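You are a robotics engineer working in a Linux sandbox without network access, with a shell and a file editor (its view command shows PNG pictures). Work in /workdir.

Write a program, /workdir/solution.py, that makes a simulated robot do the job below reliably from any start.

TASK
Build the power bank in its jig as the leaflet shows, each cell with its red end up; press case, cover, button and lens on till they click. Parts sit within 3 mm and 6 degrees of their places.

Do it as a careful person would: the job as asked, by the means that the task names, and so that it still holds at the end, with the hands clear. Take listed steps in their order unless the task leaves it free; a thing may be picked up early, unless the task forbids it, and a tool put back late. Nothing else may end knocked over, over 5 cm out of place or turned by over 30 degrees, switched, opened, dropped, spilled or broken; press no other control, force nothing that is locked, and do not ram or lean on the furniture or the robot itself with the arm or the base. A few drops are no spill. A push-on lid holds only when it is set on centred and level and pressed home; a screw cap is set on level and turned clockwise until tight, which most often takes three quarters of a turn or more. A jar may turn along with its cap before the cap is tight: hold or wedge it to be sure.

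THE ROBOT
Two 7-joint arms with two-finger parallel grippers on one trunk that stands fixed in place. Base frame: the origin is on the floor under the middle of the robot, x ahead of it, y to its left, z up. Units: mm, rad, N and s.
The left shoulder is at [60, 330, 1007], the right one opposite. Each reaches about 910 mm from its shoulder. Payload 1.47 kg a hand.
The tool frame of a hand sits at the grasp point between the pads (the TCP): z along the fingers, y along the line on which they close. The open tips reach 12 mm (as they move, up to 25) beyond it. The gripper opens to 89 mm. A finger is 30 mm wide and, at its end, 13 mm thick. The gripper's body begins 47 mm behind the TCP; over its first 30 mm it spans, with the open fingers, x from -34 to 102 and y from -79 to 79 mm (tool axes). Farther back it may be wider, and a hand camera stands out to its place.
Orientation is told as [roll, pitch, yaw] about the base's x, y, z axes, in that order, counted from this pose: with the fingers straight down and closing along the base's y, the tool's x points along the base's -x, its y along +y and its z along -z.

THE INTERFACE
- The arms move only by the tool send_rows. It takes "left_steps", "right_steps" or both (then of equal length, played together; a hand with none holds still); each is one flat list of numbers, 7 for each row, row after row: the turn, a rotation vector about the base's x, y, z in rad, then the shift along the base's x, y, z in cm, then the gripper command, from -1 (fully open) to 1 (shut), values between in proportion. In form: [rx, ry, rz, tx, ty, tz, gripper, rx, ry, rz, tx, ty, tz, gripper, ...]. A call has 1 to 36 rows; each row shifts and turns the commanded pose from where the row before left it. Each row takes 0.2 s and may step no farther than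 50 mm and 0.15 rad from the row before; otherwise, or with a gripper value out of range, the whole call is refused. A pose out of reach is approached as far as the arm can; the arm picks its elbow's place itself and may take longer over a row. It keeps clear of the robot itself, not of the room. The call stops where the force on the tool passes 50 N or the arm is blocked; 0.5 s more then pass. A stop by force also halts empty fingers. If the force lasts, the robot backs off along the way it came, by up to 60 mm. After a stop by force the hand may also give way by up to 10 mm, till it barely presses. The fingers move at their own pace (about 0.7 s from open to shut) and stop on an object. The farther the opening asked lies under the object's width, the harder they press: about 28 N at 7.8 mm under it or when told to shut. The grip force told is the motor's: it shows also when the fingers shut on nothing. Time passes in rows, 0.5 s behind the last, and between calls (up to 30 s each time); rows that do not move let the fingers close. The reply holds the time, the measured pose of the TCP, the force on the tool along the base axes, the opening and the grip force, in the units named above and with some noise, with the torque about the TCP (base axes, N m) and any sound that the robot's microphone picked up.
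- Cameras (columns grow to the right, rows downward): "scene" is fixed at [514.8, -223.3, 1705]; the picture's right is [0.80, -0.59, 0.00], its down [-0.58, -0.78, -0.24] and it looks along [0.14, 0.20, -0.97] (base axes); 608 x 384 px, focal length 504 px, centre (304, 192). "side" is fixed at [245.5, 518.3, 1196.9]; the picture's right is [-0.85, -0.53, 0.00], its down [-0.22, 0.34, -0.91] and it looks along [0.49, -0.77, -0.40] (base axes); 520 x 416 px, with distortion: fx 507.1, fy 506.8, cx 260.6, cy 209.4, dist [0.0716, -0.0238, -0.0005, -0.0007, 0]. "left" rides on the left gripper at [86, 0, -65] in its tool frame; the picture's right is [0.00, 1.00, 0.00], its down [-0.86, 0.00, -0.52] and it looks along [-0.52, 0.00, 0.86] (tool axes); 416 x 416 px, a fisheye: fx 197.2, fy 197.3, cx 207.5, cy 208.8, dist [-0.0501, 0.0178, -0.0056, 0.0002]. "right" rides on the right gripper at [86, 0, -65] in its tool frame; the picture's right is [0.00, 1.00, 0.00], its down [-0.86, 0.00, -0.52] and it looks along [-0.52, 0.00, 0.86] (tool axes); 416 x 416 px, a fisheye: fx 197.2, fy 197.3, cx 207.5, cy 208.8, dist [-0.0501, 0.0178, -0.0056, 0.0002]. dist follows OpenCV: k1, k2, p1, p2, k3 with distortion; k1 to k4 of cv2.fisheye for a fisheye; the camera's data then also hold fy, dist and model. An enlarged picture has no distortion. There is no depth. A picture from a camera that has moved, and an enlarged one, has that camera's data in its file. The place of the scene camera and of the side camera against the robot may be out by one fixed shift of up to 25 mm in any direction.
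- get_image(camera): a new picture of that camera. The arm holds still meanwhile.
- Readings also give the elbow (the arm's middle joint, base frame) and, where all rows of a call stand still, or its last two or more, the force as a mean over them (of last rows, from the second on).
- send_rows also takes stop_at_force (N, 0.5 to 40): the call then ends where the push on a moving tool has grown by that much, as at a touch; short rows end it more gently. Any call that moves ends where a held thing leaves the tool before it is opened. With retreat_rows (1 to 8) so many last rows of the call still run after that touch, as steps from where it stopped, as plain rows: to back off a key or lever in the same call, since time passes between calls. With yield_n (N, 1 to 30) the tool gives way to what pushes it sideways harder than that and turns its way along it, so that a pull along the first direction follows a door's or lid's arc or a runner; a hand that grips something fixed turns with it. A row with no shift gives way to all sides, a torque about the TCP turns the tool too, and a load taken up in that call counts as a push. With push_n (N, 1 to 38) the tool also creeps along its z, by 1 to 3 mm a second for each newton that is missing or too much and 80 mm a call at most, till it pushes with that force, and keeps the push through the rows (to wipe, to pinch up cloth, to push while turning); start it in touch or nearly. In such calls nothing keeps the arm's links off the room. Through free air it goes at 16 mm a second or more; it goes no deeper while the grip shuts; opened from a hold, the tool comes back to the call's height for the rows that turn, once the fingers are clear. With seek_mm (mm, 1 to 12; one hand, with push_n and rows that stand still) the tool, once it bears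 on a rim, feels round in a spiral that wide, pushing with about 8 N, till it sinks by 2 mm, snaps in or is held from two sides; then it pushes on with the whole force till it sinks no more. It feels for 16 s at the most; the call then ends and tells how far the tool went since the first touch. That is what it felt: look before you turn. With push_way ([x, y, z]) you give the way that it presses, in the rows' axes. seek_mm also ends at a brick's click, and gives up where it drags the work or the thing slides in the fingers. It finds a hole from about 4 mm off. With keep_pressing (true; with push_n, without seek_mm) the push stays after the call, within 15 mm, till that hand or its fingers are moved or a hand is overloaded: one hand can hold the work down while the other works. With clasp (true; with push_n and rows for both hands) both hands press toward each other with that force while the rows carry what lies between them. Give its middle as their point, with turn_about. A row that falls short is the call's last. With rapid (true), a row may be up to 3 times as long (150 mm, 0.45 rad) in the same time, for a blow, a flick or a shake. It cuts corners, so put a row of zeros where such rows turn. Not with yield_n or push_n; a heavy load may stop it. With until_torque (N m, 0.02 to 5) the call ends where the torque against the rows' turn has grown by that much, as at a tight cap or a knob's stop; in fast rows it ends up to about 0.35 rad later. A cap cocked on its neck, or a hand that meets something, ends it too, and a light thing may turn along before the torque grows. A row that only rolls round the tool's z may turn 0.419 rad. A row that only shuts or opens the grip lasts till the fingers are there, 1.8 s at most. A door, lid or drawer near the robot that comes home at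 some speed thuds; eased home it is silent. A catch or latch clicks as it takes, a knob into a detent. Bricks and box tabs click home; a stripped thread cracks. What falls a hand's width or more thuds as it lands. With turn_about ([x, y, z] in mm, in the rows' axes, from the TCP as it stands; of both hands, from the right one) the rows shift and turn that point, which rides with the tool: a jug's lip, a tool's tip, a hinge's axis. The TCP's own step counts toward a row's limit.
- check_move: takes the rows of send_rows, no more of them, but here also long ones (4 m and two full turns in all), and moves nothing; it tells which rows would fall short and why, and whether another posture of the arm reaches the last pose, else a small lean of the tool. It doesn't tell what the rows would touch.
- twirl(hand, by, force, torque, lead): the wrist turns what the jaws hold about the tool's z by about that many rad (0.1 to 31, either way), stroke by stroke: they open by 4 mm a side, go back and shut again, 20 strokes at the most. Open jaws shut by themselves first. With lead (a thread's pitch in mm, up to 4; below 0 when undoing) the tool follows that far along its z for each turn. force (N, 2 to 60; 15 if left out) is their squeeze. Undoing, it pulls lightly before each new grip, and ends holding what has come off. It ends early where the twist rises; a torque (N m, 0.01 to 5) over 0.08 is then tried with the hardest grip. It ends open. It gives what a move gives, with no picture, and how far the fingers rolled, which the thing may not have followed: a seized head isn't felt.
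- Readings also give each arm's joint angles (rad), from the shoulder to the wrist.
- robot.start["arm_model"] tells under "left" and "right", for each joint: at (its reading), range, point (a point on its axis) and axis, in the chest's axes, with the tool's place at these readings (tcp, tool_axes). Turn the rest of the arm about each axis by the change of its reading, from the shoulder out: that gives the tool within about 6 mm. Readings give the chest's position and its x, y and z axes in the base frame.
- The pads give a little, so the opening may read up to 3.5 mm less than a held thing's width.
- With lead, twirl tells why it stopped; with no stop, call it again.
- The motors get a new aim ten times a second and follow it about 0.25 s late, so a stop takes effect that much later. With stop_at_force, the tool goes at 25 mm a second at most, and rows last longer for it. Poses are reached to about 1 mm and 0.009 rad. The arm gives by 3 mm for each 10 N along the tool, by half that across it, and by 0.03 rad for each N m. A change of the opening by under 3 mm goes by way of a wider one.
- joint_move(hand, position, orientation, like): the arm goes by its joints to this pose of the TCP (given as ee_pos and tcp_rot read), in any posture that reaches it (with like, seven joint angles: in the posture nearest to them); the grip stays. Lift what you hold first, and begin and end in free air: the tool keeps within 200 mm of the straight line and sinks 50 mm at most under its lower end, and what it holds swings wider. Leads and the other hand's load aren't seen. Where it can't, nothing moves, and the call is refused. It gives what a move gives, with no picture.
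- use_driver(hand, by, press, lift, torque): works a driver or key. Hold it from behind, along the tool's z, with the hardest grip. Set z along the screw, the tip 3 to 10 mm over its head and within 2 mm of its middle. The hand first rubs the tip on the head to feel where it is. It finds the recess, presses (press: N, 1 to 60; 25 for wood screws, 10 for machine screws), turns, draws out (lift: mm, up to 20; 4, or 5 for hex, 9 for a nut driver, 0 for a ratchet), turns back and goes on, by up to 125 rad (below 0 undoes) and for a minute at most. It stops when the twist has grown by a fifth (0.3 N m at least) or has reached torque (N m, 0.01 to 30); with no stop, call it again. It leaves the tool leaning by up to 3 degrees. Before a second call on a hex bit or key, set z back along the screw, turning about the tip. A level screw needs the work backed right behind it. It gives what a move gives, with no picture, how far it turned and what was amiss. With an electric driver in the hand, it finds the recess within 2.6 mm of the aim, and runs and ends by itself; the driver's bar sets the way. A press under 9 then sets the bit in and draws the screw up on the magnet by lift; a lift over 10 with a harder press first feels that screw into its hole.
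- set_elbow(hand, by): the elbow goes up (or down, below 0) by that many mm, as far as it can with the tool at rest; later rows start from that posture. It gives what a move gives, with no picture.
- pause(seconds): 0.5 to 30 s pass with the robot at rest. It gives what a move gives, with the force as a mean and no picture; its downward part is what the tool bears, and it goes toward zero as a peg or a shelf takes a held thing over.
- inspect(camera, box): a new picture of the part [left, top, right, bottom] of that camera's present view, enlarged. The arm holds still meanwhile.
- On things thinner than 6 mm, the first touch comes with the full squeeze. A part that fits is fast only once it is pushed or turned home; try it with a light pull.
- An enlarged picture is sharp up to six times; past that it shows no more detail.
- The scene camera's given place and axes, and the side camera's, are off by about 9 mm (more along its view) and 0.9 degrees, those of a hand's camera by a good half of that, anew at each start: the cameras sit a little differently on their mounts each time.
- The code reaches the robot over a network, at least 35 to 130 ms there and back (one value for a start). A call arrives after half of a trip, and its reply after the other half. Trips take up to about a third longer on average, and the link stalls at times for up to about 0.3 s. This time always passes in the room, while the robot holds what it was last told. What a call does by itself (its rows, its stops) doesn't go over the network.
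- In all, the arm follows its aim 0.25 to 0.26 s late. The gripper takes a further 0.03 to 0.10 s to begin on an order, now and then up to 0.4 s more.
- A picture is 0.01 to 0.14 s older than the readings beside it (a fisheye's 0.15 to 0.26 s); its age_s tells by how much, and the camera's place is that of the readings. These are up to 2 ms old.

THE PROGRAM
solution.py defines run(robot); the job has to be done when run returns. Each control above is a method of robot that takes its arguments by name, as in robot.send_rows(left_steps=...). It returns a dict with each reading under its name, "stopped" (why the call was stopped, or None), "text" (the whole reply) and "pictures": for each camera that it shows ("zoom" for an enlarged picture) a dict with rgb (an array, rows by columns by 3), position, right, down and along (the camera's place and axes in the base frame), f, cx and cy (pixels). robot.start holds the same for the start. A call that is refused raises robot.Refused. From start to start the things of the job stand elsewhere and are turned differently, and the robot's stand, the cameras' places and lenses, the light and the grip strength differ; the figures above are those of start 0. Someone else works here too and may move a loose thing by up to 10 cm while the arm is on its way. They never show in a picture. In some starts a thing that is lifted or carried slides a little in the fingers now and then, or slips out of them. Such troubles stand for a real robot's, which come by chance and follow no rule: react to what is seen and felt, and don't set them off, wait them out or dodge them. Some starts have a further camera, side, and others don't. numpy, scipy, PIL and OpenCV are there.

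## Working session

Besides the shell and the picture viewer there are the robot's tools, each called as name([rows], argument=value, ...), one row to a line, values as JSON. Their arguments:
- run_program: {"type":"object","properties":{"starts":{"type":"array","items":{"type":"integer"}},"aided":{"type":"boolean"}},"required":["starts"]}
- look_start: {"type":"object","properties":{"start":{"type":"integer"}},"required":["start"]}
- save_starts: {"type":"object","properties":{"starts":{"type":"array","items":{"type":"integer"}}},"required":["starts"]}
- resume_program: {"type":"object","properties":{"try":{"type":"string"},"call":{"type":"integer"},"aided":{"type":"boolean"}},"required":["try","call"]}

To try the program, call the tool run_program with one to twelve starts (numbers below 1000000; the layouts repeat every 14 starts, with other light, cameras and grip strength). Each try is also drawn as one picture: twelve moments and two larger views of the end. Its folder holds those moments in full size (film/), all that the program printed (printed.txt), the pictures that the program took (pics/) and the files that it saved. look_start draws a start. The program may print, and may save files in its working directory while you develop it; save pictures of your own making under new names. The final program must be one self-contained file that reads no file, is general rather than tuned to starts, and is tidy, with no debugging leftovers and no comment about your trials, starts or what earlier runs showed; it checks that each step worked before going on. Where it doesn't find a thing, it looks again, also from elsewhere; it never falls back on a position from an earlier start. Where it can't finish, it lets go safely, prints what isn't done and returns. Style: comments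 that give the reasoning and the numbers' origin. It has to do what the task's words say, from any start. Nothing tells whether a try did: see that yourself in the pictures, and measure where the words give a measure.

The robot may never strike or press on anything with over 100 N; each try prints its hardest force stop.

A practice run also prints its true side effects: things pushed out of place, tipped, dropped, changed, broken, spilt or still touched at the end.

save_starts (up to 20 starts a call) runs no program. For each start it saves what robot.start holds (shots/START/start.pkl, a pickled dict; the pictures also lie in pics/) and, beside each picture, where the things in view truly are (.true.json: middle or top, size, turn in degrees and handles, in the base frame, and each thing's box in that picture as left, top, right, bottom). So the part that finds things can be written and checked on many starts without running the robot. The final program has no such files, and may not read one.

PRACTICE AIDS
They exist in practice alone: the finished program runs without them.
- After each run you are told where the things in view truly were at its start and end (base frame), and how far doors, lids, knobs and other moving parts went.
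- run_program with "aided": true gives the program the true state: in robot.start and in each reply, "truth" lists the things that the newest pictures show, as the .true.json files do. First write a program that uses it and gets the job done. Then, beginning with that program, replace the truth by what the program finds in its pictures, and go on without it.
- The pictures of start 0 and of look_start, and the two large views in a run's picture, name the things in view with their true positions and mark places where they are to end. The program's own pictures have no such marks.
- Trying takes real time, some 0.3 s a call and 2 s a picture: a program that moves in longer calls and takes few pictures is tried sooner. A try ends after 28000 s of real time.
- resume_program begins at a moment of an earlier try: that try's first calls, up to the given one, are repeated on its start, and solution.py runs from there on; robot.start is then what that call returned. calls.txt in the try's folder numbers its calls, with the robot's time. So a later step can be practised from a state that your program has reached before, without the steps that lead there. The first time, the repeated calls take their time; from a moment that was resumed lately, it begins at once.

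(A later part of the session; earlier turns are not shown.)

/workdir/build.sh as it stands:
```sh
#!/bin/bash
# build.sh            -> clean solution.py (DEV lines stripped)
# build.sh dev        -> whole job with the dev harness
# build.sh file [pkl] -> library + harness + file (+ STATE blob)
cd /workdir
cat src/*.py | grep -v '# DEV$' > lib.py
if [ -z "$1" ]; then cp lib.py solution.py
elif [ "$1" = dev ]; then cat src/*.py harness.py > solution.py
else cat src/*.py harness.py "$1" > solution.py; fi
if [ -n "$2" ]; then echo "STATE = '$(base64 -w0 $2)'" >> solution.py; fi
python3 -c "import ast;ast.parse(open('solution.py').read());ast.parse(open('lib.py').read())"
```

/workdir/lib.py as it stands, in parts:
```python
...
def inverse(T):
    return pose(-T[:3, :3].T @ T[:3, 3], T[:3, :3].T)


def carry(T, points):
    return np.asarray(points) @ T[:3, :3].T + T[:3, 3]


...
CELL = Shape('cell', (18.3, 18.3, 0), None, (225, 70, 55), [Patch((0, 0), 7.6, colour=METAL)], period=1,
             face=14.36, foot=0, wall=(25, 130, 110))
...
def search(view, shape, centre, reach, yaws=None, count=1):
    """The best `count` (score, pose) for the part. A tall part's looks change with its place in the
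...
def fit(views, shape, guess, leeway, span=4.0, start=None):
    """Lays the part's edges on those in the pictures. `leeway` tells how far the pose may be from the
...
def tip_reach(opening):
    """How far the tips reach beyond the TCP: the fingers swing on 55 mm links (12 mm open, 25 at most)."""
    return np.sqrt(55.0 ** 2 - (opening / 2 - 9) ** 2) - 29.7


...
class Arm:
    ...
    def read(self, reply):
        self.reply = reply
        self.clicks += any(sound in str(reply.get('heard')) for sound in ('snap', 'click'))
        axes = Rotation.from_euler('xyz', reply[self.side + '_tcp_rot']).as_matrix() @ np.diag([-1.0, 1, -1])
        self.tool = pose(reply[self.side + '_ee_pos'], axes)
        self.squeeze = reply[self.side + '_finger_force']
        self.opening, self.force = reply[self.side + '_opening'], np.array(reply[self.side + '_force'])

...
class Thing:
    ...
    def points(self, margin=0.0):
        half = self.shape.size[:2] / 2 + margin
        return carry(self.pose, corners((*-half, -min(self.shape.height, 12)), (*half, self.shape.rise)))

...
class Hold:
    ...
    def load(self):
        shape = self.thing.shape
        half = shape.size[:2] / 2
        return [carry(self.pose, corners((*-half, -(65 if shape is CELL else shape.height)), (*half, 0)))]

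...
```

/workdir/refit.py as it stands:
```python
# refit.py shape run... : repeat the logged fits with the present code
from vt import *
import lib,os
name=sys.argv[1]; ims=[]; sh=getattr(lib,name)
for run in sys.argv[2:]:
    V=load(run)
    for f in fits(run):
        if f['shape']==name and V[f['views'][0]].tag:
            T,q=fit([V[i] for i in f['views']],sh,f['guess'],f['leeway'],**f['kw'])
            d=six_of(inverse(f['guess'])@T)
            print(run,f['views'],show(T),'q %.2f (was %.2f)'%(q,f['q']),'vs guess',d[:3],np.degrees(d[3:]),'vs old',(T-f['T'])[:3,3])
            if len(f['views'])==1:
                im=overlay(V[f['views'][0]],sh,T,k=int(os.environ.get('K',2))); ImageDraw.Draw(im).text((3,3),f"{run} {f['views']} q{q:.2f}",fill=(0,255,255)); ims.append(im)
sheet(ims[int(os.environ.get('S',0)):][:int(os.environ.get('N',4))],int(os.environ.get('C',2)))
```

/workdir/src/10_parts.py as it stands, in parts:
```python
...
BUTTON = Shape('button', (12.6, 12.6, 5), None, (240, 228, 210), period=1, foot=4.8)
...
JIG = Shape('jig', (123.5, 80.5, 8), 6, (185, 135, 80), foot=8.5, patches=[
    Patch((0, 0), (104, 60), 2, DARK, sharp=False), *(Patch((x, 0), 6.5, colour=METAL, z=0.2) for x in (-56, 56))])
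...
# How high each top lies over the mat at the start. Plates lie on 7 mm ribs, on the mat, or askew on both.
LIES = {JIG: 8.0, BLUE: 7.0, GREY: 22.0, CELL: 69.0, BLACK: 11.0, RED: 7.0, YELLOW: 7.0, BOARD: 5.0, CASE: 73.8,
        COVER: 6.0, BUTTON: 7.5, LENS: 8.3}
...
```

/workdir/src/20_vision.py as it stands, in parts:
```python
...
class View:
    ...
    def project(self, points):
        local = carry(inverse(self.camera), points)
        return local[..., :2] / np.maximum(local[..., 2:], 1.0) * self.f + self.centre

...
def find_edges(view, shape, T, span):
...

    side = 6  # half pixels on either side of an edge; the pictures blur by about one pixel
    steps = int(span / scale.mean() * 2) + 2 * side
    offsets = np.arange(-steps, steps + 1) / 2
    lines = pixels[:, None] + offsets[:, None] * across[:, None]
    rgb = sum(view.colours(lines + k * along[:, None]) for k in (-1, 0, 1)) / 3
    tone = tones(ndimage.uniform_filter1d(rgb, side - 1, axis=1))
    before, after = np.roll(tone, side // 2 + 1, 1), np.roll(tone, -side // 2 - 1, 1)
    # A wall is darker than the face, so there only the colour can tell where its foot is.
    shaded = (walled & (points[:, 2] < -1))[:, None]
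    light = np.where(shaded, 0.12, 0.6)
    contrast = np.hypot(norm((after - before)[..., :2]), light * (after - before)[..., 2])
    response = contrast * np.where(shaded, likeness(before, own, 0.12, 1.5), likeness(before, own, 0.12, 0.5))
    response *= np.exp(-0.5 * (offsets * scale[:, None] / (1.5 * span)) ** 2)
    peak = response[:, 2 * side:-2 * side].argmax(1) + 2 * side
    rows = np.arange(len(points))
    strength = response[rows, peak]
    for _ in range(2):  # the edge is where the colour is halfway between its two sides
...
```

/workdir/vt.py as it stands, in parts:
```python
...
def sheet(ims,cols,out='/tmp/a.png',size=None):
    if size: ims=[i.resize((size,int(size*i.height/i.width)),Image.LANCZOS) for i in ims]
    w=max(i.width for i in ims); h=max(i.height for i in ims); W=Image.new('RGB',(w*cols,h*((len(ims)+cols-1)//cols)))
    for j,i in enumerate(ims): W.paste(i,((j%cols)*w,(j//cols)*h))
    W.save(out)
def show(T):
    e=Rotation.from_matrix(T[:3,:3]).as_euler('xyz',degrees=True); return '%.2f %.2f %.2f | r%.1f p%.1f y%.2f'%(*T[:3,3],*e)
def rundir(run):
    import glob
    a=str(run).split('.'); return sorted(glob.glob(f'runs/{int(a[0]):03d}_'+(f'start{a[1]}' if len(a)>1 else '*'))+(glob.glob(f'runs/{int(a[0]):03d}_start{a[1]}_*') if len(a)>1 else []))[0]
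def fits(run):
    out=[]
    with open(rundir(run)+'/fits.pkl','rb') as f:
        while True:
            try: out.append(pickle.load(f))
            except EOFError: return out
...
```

View /tmp/a.png

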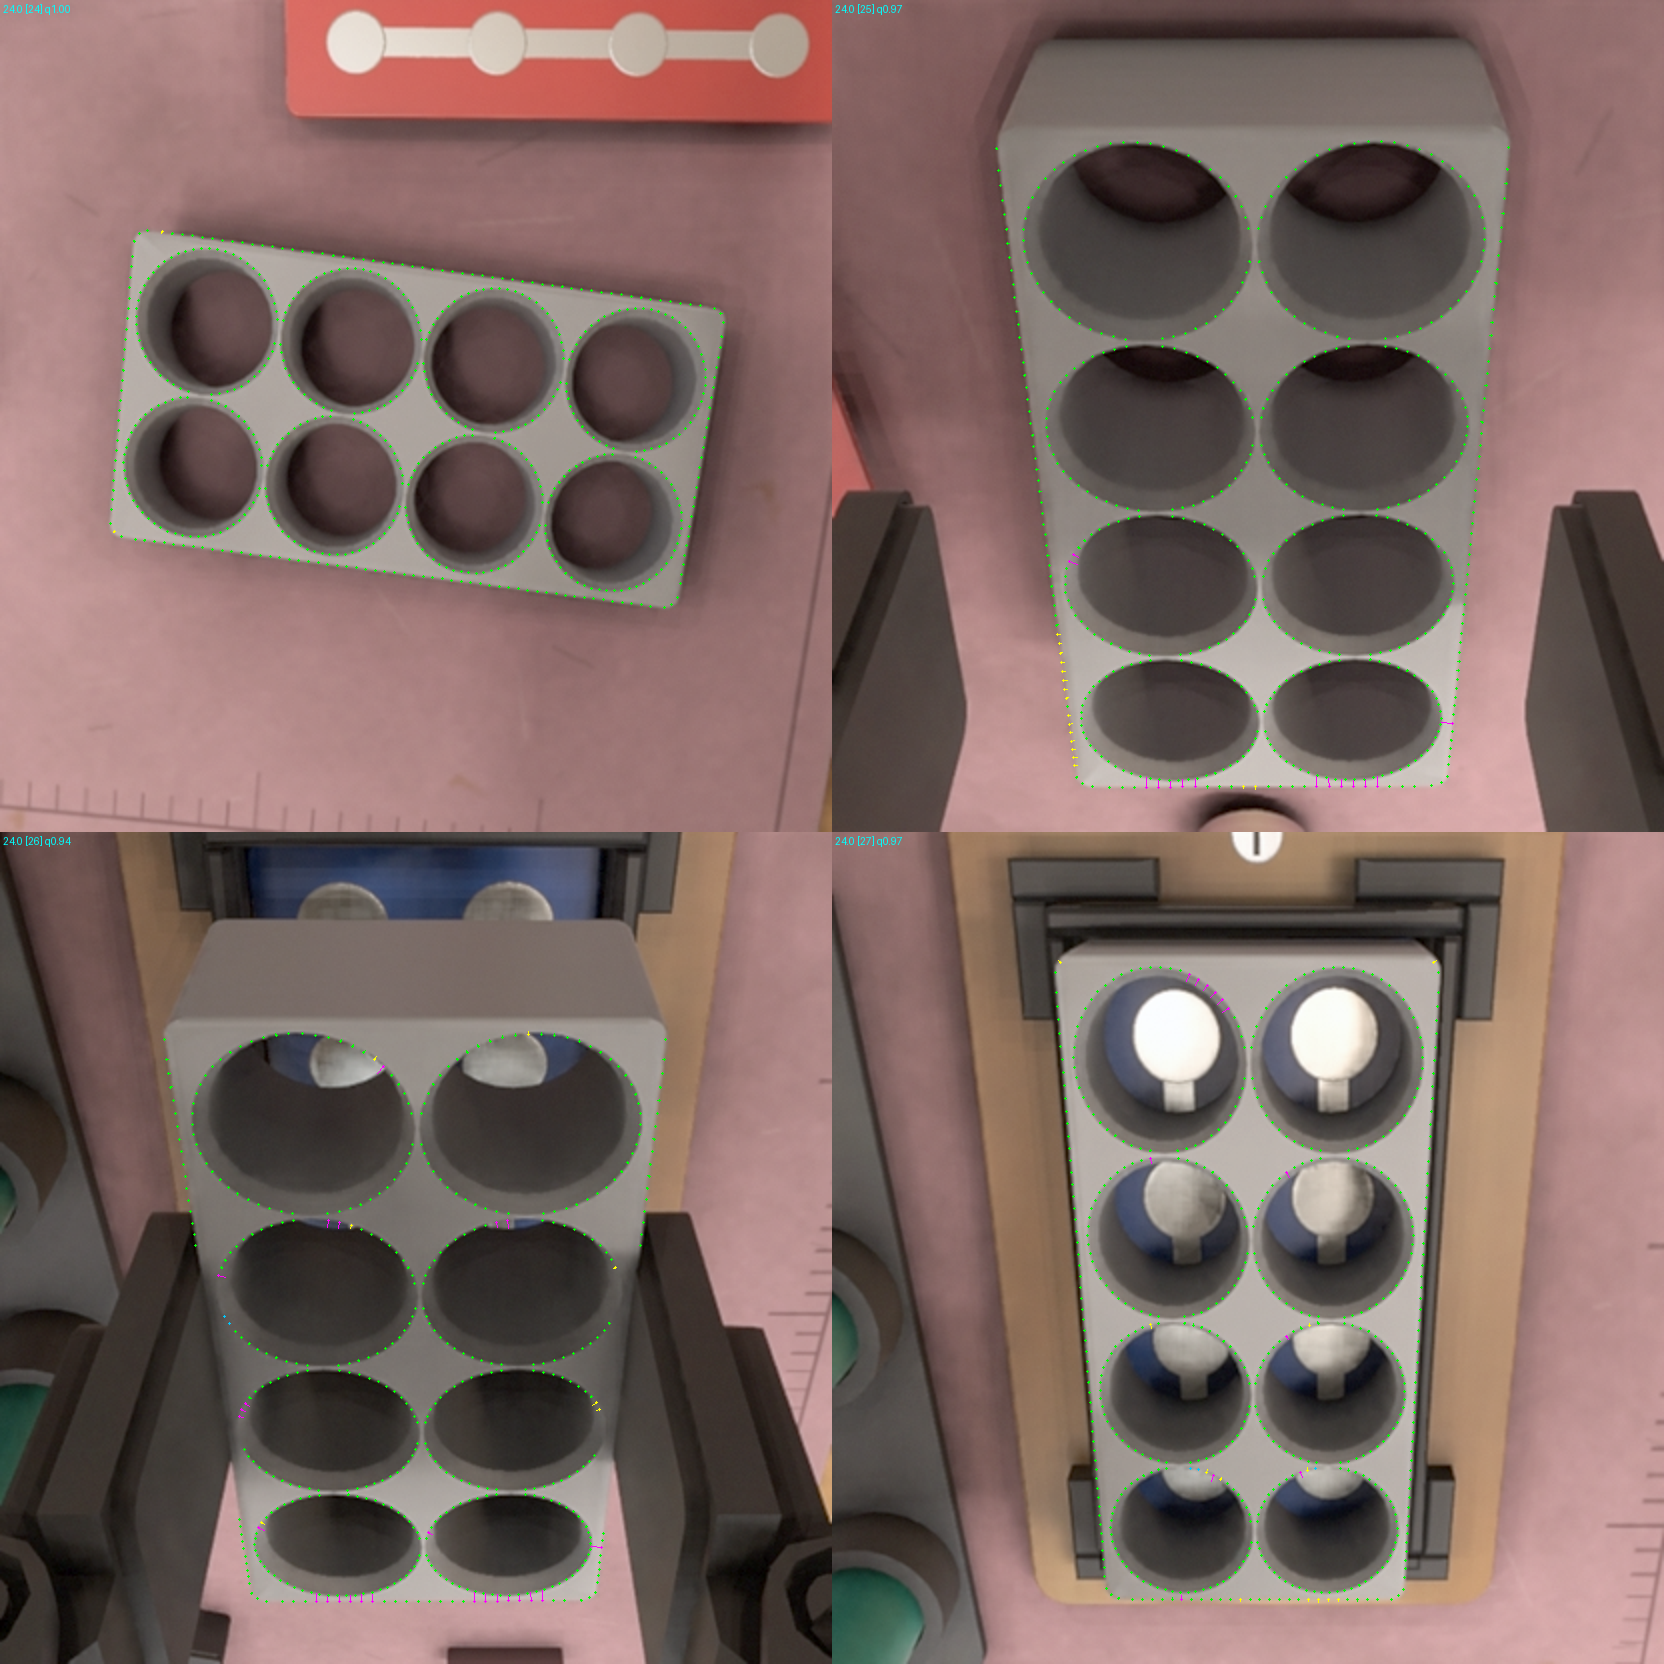

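```bash
cd /workdir && cat > t13.py <<'E'
from vt import *
import lib
for run in ('24.0','24.1','24.3','24.4','24.8','24.10'):
    V=load(run); F=fits(run)
    out=run
    # cell heights from the calibration views, per arm, with the calibrated cameras
    d=rundir(run)
    import io
    src=open(d+'/printed.txt').read().split('\n')
    for side in ('right','left'):
        vs=[v for v in V[:17] if v.side==side][-8:]
        later=[v for v in V[17:] if v.side==side][0]
        mount=inverse(later.tool)@later.camera
        for v in vs: v.camera=v.tool@mount; v.gains=later.gains
        tops=[T for s,T in search(vs[2],CELL,np.r_[690,-125,806],130,count=8)]
        zs=[fit(vs,CELL,T,(3,3,3,.1,.1,.1),span=2)[0][:3,3] for T in tops]
        out+=' %s z %.2f xy %s'%(side,np.median([z[2] for z in zs]),np.mean(zs,0)[:2])
    two=[f['T'][2,3] for f in F if f['shape']=='CELL' and len(f['views'])==2]
    print(out,' seated tops %.2f'%np.mean(two) if two else '',src[0][14:],src[1][13:])
E
python3 t13.py
```

```text
24.0 right z 805.42 xy [ 687.23 -133.72] left z 804.97 xy [ 692.68 -135.47]  64 sightings agree to 0.05 mm 61 sightings agree to 0.07 mm
24.1 right z 805.54 xy [ 674.54 -125.5 ] left z 805.36 xy [ 674.62 -125.79]  seated tops 815.84 64 sightings agree to 0.07 mm 60 sightings agree to 0.06 mm
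24.3 right z 805.67 xy [ 695.05 -107.55] left z 805.61 xy [ 695.08 -107.49]  seated tops 815.04 62 sightings agree to 0.06 mm 62 sightings agree to 0.06 mm
24.4 right z 806.01 xy [ 702.94 -113.91] left z 806.20 xy [ 702.88 -113.93]  seated tops 816.08 64 sightings agree to 0.05 mm 61 sightings agree to 0.06 mm
24.8 right z 805.90 xy [ 687.84 -137.29] left z 805.48 xy [ 687.98 -137.44]  seated tops 815.88 64 sightings agree to 0.07 mm 62 sightings agree to 0.07 mm
24.10 right z 806.15 xy [ 699.75 -126.88] left z 805.54 xy [ 700.1  -126.91]  seated tops 816.28 63 sightings agree to 0.04 mm 63 sightings agree to 0.06 mm
```

```bash
cd /workdir && for s in 1 3 4 8 10; do grep -A2 "== [2-9] cell" runs/024_start$s/printed.txt | grep closed | awk '{printf "%s/%s ", $2,$3}'; echo; done; python3 - <<'E'
def sub(path, old, new):
    s=open(path).read()
    assert s.count(old)==1,(path,old,s.count(old))
    open(path,'w').write(s.replace(old,new))
sub('src/20_vision.py',"shaded = (walled & (points[:, 2] < -1))[:, None]","shaded = (walled & (shape is JIG))[:, None]")
sub('src/20_vision.py',"# A wall is darker than the face, so there only","# The jig's wall is much darker than its face, so there only")
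sub('src/10_parts.py',"CELL: 69.0","CELL: 68.5")
E
./build.sh dev; N=16 C=4 K=1 python3 refit.py BUTTON 23 24.1 24.3 24.10
```

```text
18.1/18.9 18.5/19.5 17.8/19.0 18.4/19.6 18.0/19.4 18.0/19.4 17.8/19.3 18.1/19.4 
18.3/23.8 18.3/24.0 17.7/24.0 18.3/23.3 18.4/24.1 17.9/23.4 18.0/23.7 17.8/23.0 
18.4/17.8 18.0/16.2 18.4/16.7 18.6/16.8 17.9/16.6 18.1/17.0 18.4/17.1 18.6/16.4 
18.1/17.3 18.0/16.4 17.9/17.1 18.1/16.9 18.4/16.5 17.9/16.0 18.6/16.8 18.2/16.3 
18.3/16.9 18.0/16.7 18.1/16.6 18.5/16.4 18.2/17.1 18.7/16.9 18.5/16.7 17.9/16.6 
23 [4] 601.09 -16.27 745.09 | r0.0 p-0.0 y-0.00 q 0.84 (was 0.75) vs guess [ 0.03 -0.27  0.06] [ 0.01 -0.03 -0.  ] vs old [ 0.01 -0.02 -0.07]
23 [5] 601.41 -15.91 744.92 | r0.0 p-0.0 y-0.00 q 1.00 (was 1.00) vs guess [ 0.34  0.34 -0.12] [ 0.04 -0.01  0.  ] vs old [-0.01 -0.28 -0.29]
23 [4, 5] 601.20 -16.17 744.70 | r0.1 p-0.0 y-0.00 q 0.94 (was 0.91) vs guess [-0.23 -0.54 -0.33] [ 0.05 -0.02  0.  ] vs old [-0.   -0.03  0.02]
23 [6] 583.31 -130.72 856.06 | r-0.0 p-0.0 y-0.00 q 1.00 (was 0.75) vs guess [ 0.01 -0.89  0.28] [-0. -0. -0.] vs old [-0.05 -1.02 -0.97]
23 [7] 581.57 -129.87 838.77 | r0.0 p-0.0 y-0.00 q 1.00 (was 0.69) vs guess [ 0.02 -0.02  0.44] [ 0. -0. -0.] vs old [-0.04 -0.63 -1.5 ]
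23 [8] 581.87 -129.84 838.76 | r0.0 p-0.0 y-0.00 q 1.00 (was 0.56) vs guess [0.33 0.01 0.42] [ 0. -0. -0.] vs old [-0.05 -0.62 -1.5 ]
24.1 [84] 571.44 -29.37 743.89 | r0.0 p-0.0 y0.00 q 0.78 (was 0.81) vs guess [ 0.7   0.14 -0.02] [ 0.01 -0.01  0.  ] vs old [-0.01  0.02 -0.05]
24.1 [85] 571.46 -30.22 743.95 | r0.0 p-0.0 y-0.00 q 1.00 (was 1.00) vs guess [-0.   -0.83  0.04] [ 0.03 -0.   -0.  ] vs old [0.   0.01 0.01]
24.1 [84, 85] 571.53 -29.51 744.72 | r0.0 p0.0 y0.00 q 0.88 (was 0.89) vs guess [0.07 0.72 0.81] [0.03 0.01 0.  ] vs old [-0.    0.01  0.02]
24.1 [86] 582.70 -130.74 854.13 | r-0.0 p-0.0 y-0.00 q 1.00 (was 0.50) vs guess [-0.43 -2.51  0.03] [-0.02 -0.01 -0.  ] vs old [-0.06  0.05  0.02]
24.1 [89] 542.23 -153.16 743.92 | r0.0 p-0.0 y0.00 q 0.41 (was 0.41) vs guess [ 0.84 -0.9   0.01] [ 0. -0.  0.] vs old [-0.    0.02  0.  ]
24.3 [86] 591.13 -20.38 743.99 | r0.0 p-0.0 y0.00 q 0.78 (was 0.78) vs guess [-0.29 -0.4  -0.06] [ 0.01 -0.    0.  ] vs old [-0.02  0.02 -0.04]
24.3 [87] 591.44 -20.69 744.08 | r0.0 p0.0 y0.00 q 1.00 (was 1.00) vs guess [ 0.3  -0.29  0.03] [ 0.03  0.   -0.  ] vs old [0.01 0.01 0.01]
24.3 [86, 87] 591.32 -20.43 744.40 | r0.0 p-0.0 y-0.00 q 0.89 (was 0.88) vs guess [-0.12  0.27  0.35] [ 0.03 -0.01  0.  ] vs old [-0.01  0.    0.01]
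24.3 [88] 582.49 -133.16 856.92 | r0.0 p-0.0 y-0.11 q 1.00 (was 0.72) vs guess [-0.03 -2.03  0.03] [-0.02 -0.01 -0.  ] vs old [-0.08  0.06  0.02]
24.10 [82] 542.12 -46.85 744.09 | r0.0 p-0.0 y-0.00 q 0.72 (was 0.78) vs guess [ 0.6  -0.23  0.04] [ 0.02 -0.02 -0.  ] vs old [-0.03  0.02 -0.05]
24.10 [83] 542.98 -46.88 744.26 | r0.0 p-0.0 y-0.00 q 1.00 (was 1.00) vs guess [ 0.84 -0.01  0.22] [ 0.01 -0.   -0.  ] vs old [-0.  0.  0.]
24.10 [82, 83] 542.68 -46.67 744.68 | r0.0 p-0.0 y-0.00 q 0.83 (was 0.78) vs guess [-0.31  0.21  0.63] [ 0.05 -0.01  0.  ] vs old [-0.03  0.03  0.05]
24.10 [84] 582.75 -131.49 856.57 | r-0.1 p-0.1 y0.11 q 1.00 (was 0.83) vs guess [ 0.5  -0.84  0.01] [-0.   -0.01 -0.  ] vs old [-0.05 -0.01  0.01]
24.10 [85] 582.38 -129.96 838.98 | r0.0 p-0.0 y-0.00 q 1.00 (was 0.84) vs guess [0.17 0.64 1.54] [ 0. -0. -0.] vs old [ 0.05 -0.09 -0.24]
```

View /tmp/a.png

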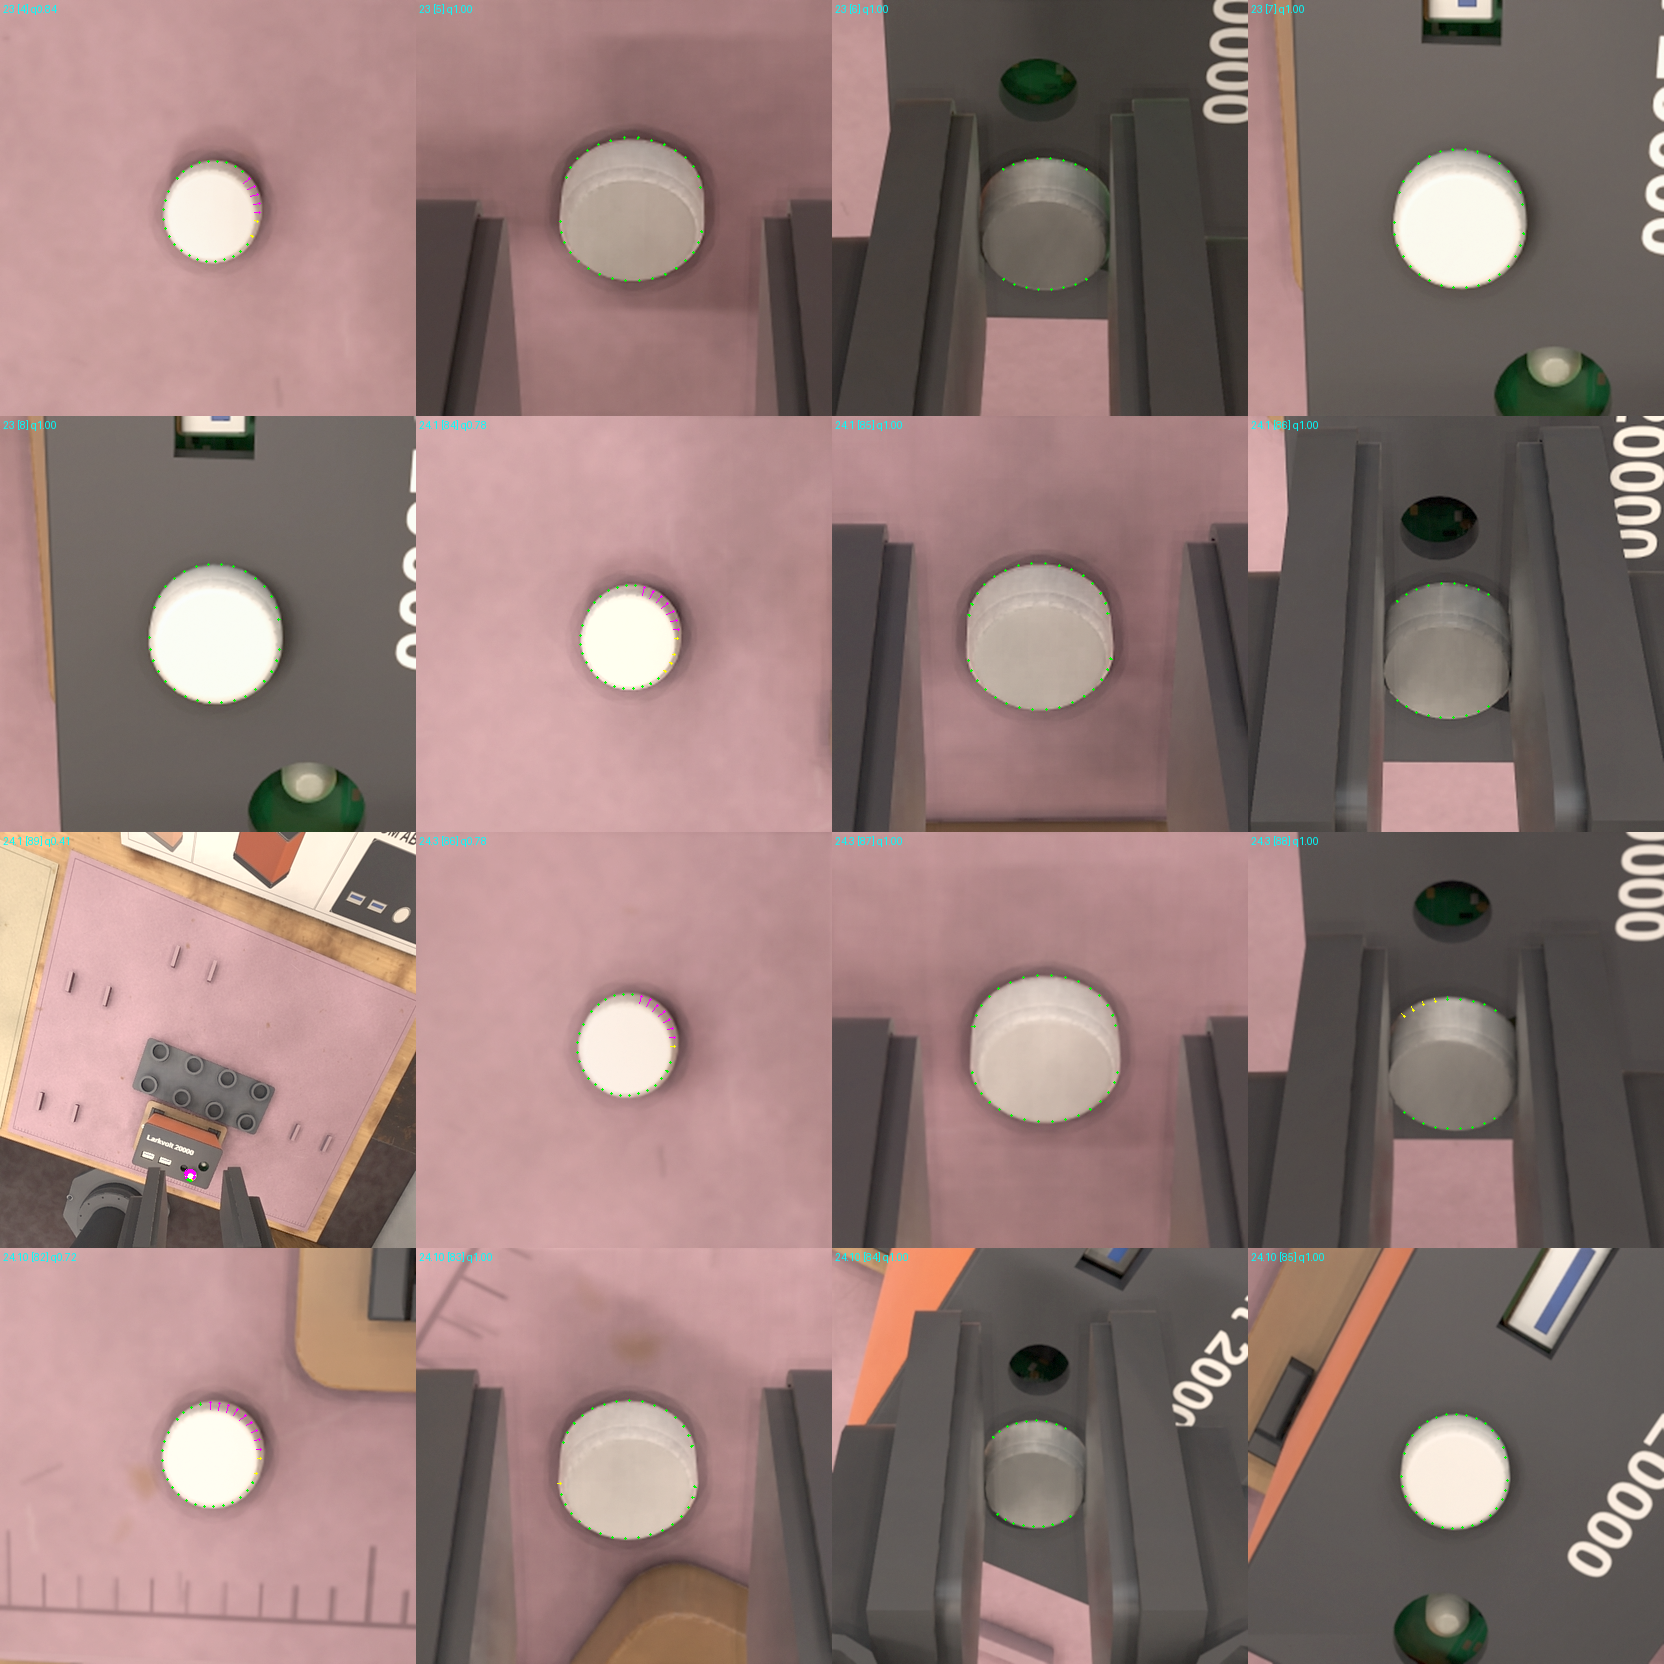

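```bash
cd /workdir && grep -h "in hand" runs/024_start1/printed.txt | awk '{printf "%s |", substr($0,11,48)} NR%3==0{print ""}'; echo; cat > t14.py <<'E'
from vt import *
ims=[]
for run,i in (('23',6),('24.1',86),('24.3',88),('24.10',84)):
    V=load(run); v=V[i]; f=[f for f in fits(run) if f['views']==[i]][0]
    a=v.rgb.mean(-1); a=np.clip((a-45)/(150-45),0,1)*255
    im=Image.fromarray(a.astype(np.uint8)).convert('RGB').resize((832,832),Image.BICUBIC); d=ImageDraw.Draw(im)
    ang=np.linspace(0,2*np.pi,60)
    for r,z,c in ((5.8,0.5,(255,0,0)),(6.5,-4.5,(255,0,0))):
        P=v.project(carry(f['guess'],np.c_[r*np.cos(ang),r*np.sin(ang),0*ang+z]))*2+.5; d.line([tuple(p) for p in P],fill=c)
    tip=tip_reach(v.opening)
    for s in (1,-1):
        P=v.project(carry(v.tool,[(16,s*v.opening/2,tip-10),(16,s*v.opening/2,tip),(-16,s*v.opening/2,tip),(-16,s*v.opening/2,tip-10)]))*2+.5; d.line([tuple(p) for p in P],fill=(0,255,0))
    print(run,show(inverse(v.tool)@f['guess']))
    T,q=fit([v],BUTTON,f['guess'],(3,3,3,.1,.1,.1),span=2.5); print('   free',show(inverse(v.tool)@T),q)
    ims.append(im)
sheet(ims,2)
E
python3 t14.py
```

```text
q 0.92 [-0.1   0.06  0.35] [-1.34  0.14 -0.01] 4 |q 0.52 [ 0.54 -0.05 -0.36] [ 0.04  1.1  -0.02] 4 |q 0.51 [-0.02  0.03  0.03] [-0.09  0.01  0.08] 4 |
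q 0.51 [ 0.06 -0.03 -0.05] [-0.04  0.01 -0.03] 4 |q 0.53 [-0.14  0.03  0.03] [-0.    0.02  0.03] 4 |q 1.00 [-0.01 -0.    0.52] [ 0.01  0.01 -0.  ] 1 |
q 1.00 [0.12 0.08 0.12] [ 0.01  0.   -0.  ] 18.1 |q 1.00 [0.15 0.08 0.17] [ 0.  0. -0.] 18.1 19.1 |q 1.00 [0.4  0.21 0.5 ] [-0.    0.01 -0.  ] 18.5 |
q 1.00 [-0.27 -0.87  0.51] [ 0. -0. -0.] 17.8 19 |q 1.00 [0.14 0.42 0.43] [-0.  0. -0.] 18.4 19.6 |q 1.00 [-0.37  0.17  0.56] [-0.  0. -0.] 18.0 19 |
q 1.00 [0.57 0.71 0.69] [-0.    0.01 -0.  ] 18.0 |q 1.00 [-0.6   0.47  0.53] [-0. -0. -0.] 17.8 18 |q 1.00 [-1.27 -0.06  0.59] [ 0.   -0.01 -0.  ] 1 |
q 0.96 [-0.15  0.99 -0.45] [-0.04 -0.04  0.07] 4 |q 1.00 [-0.24  0.15  0.12] [ 0.67  0.4  -0.23] 8 |q 1.00 [ 0.47 -0.5   0.82] [ 0.62 -1.04  0.03] 8 |
q 0.85 [-0.17 -0.35 -0.5 ] [-0.25 -0.48  0.08] 3 |q 0.86 [-0.26  0.74 -0.06] [ 0.06 -0.04 -0.04] 5 |q 0.91 [ 0.13  0.62 -0.82] [ 0.91 -0.69  0.03] 7 |
q 0.92 [-0.01 -0.18  0.45] [ 3.22 -0.27 -0.01] 7 |q 0.50 [-0.37 -2.57  0.01] [-0.01 -0.   -0.  ] 1 |
23 0.53 0.10 21.12 | r-179.8 p0.0 y89.99
   free -0.31 0.11 20.78 | r-179.8 p0.0 y89.99 1.0
24.1 -9.53 0.60 20.56 | r175.1 p0.0 y90.22
   free -11.40 0.15 19.78 | r175.1 p0.0 y90.22 1.0
24.3 0.12 0.37 21.81 | r179.9 p0.1 y90.22
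   free -0.50 0.26 20.45 | r179.9 p0.1 y90.22 1.0
24.10 -9.60 0.36 21.79 | r175.6 p2.6 y119.79
   free -10.24 0.39 21.39 | r175.6 p2.6 y119.79 1.0
```

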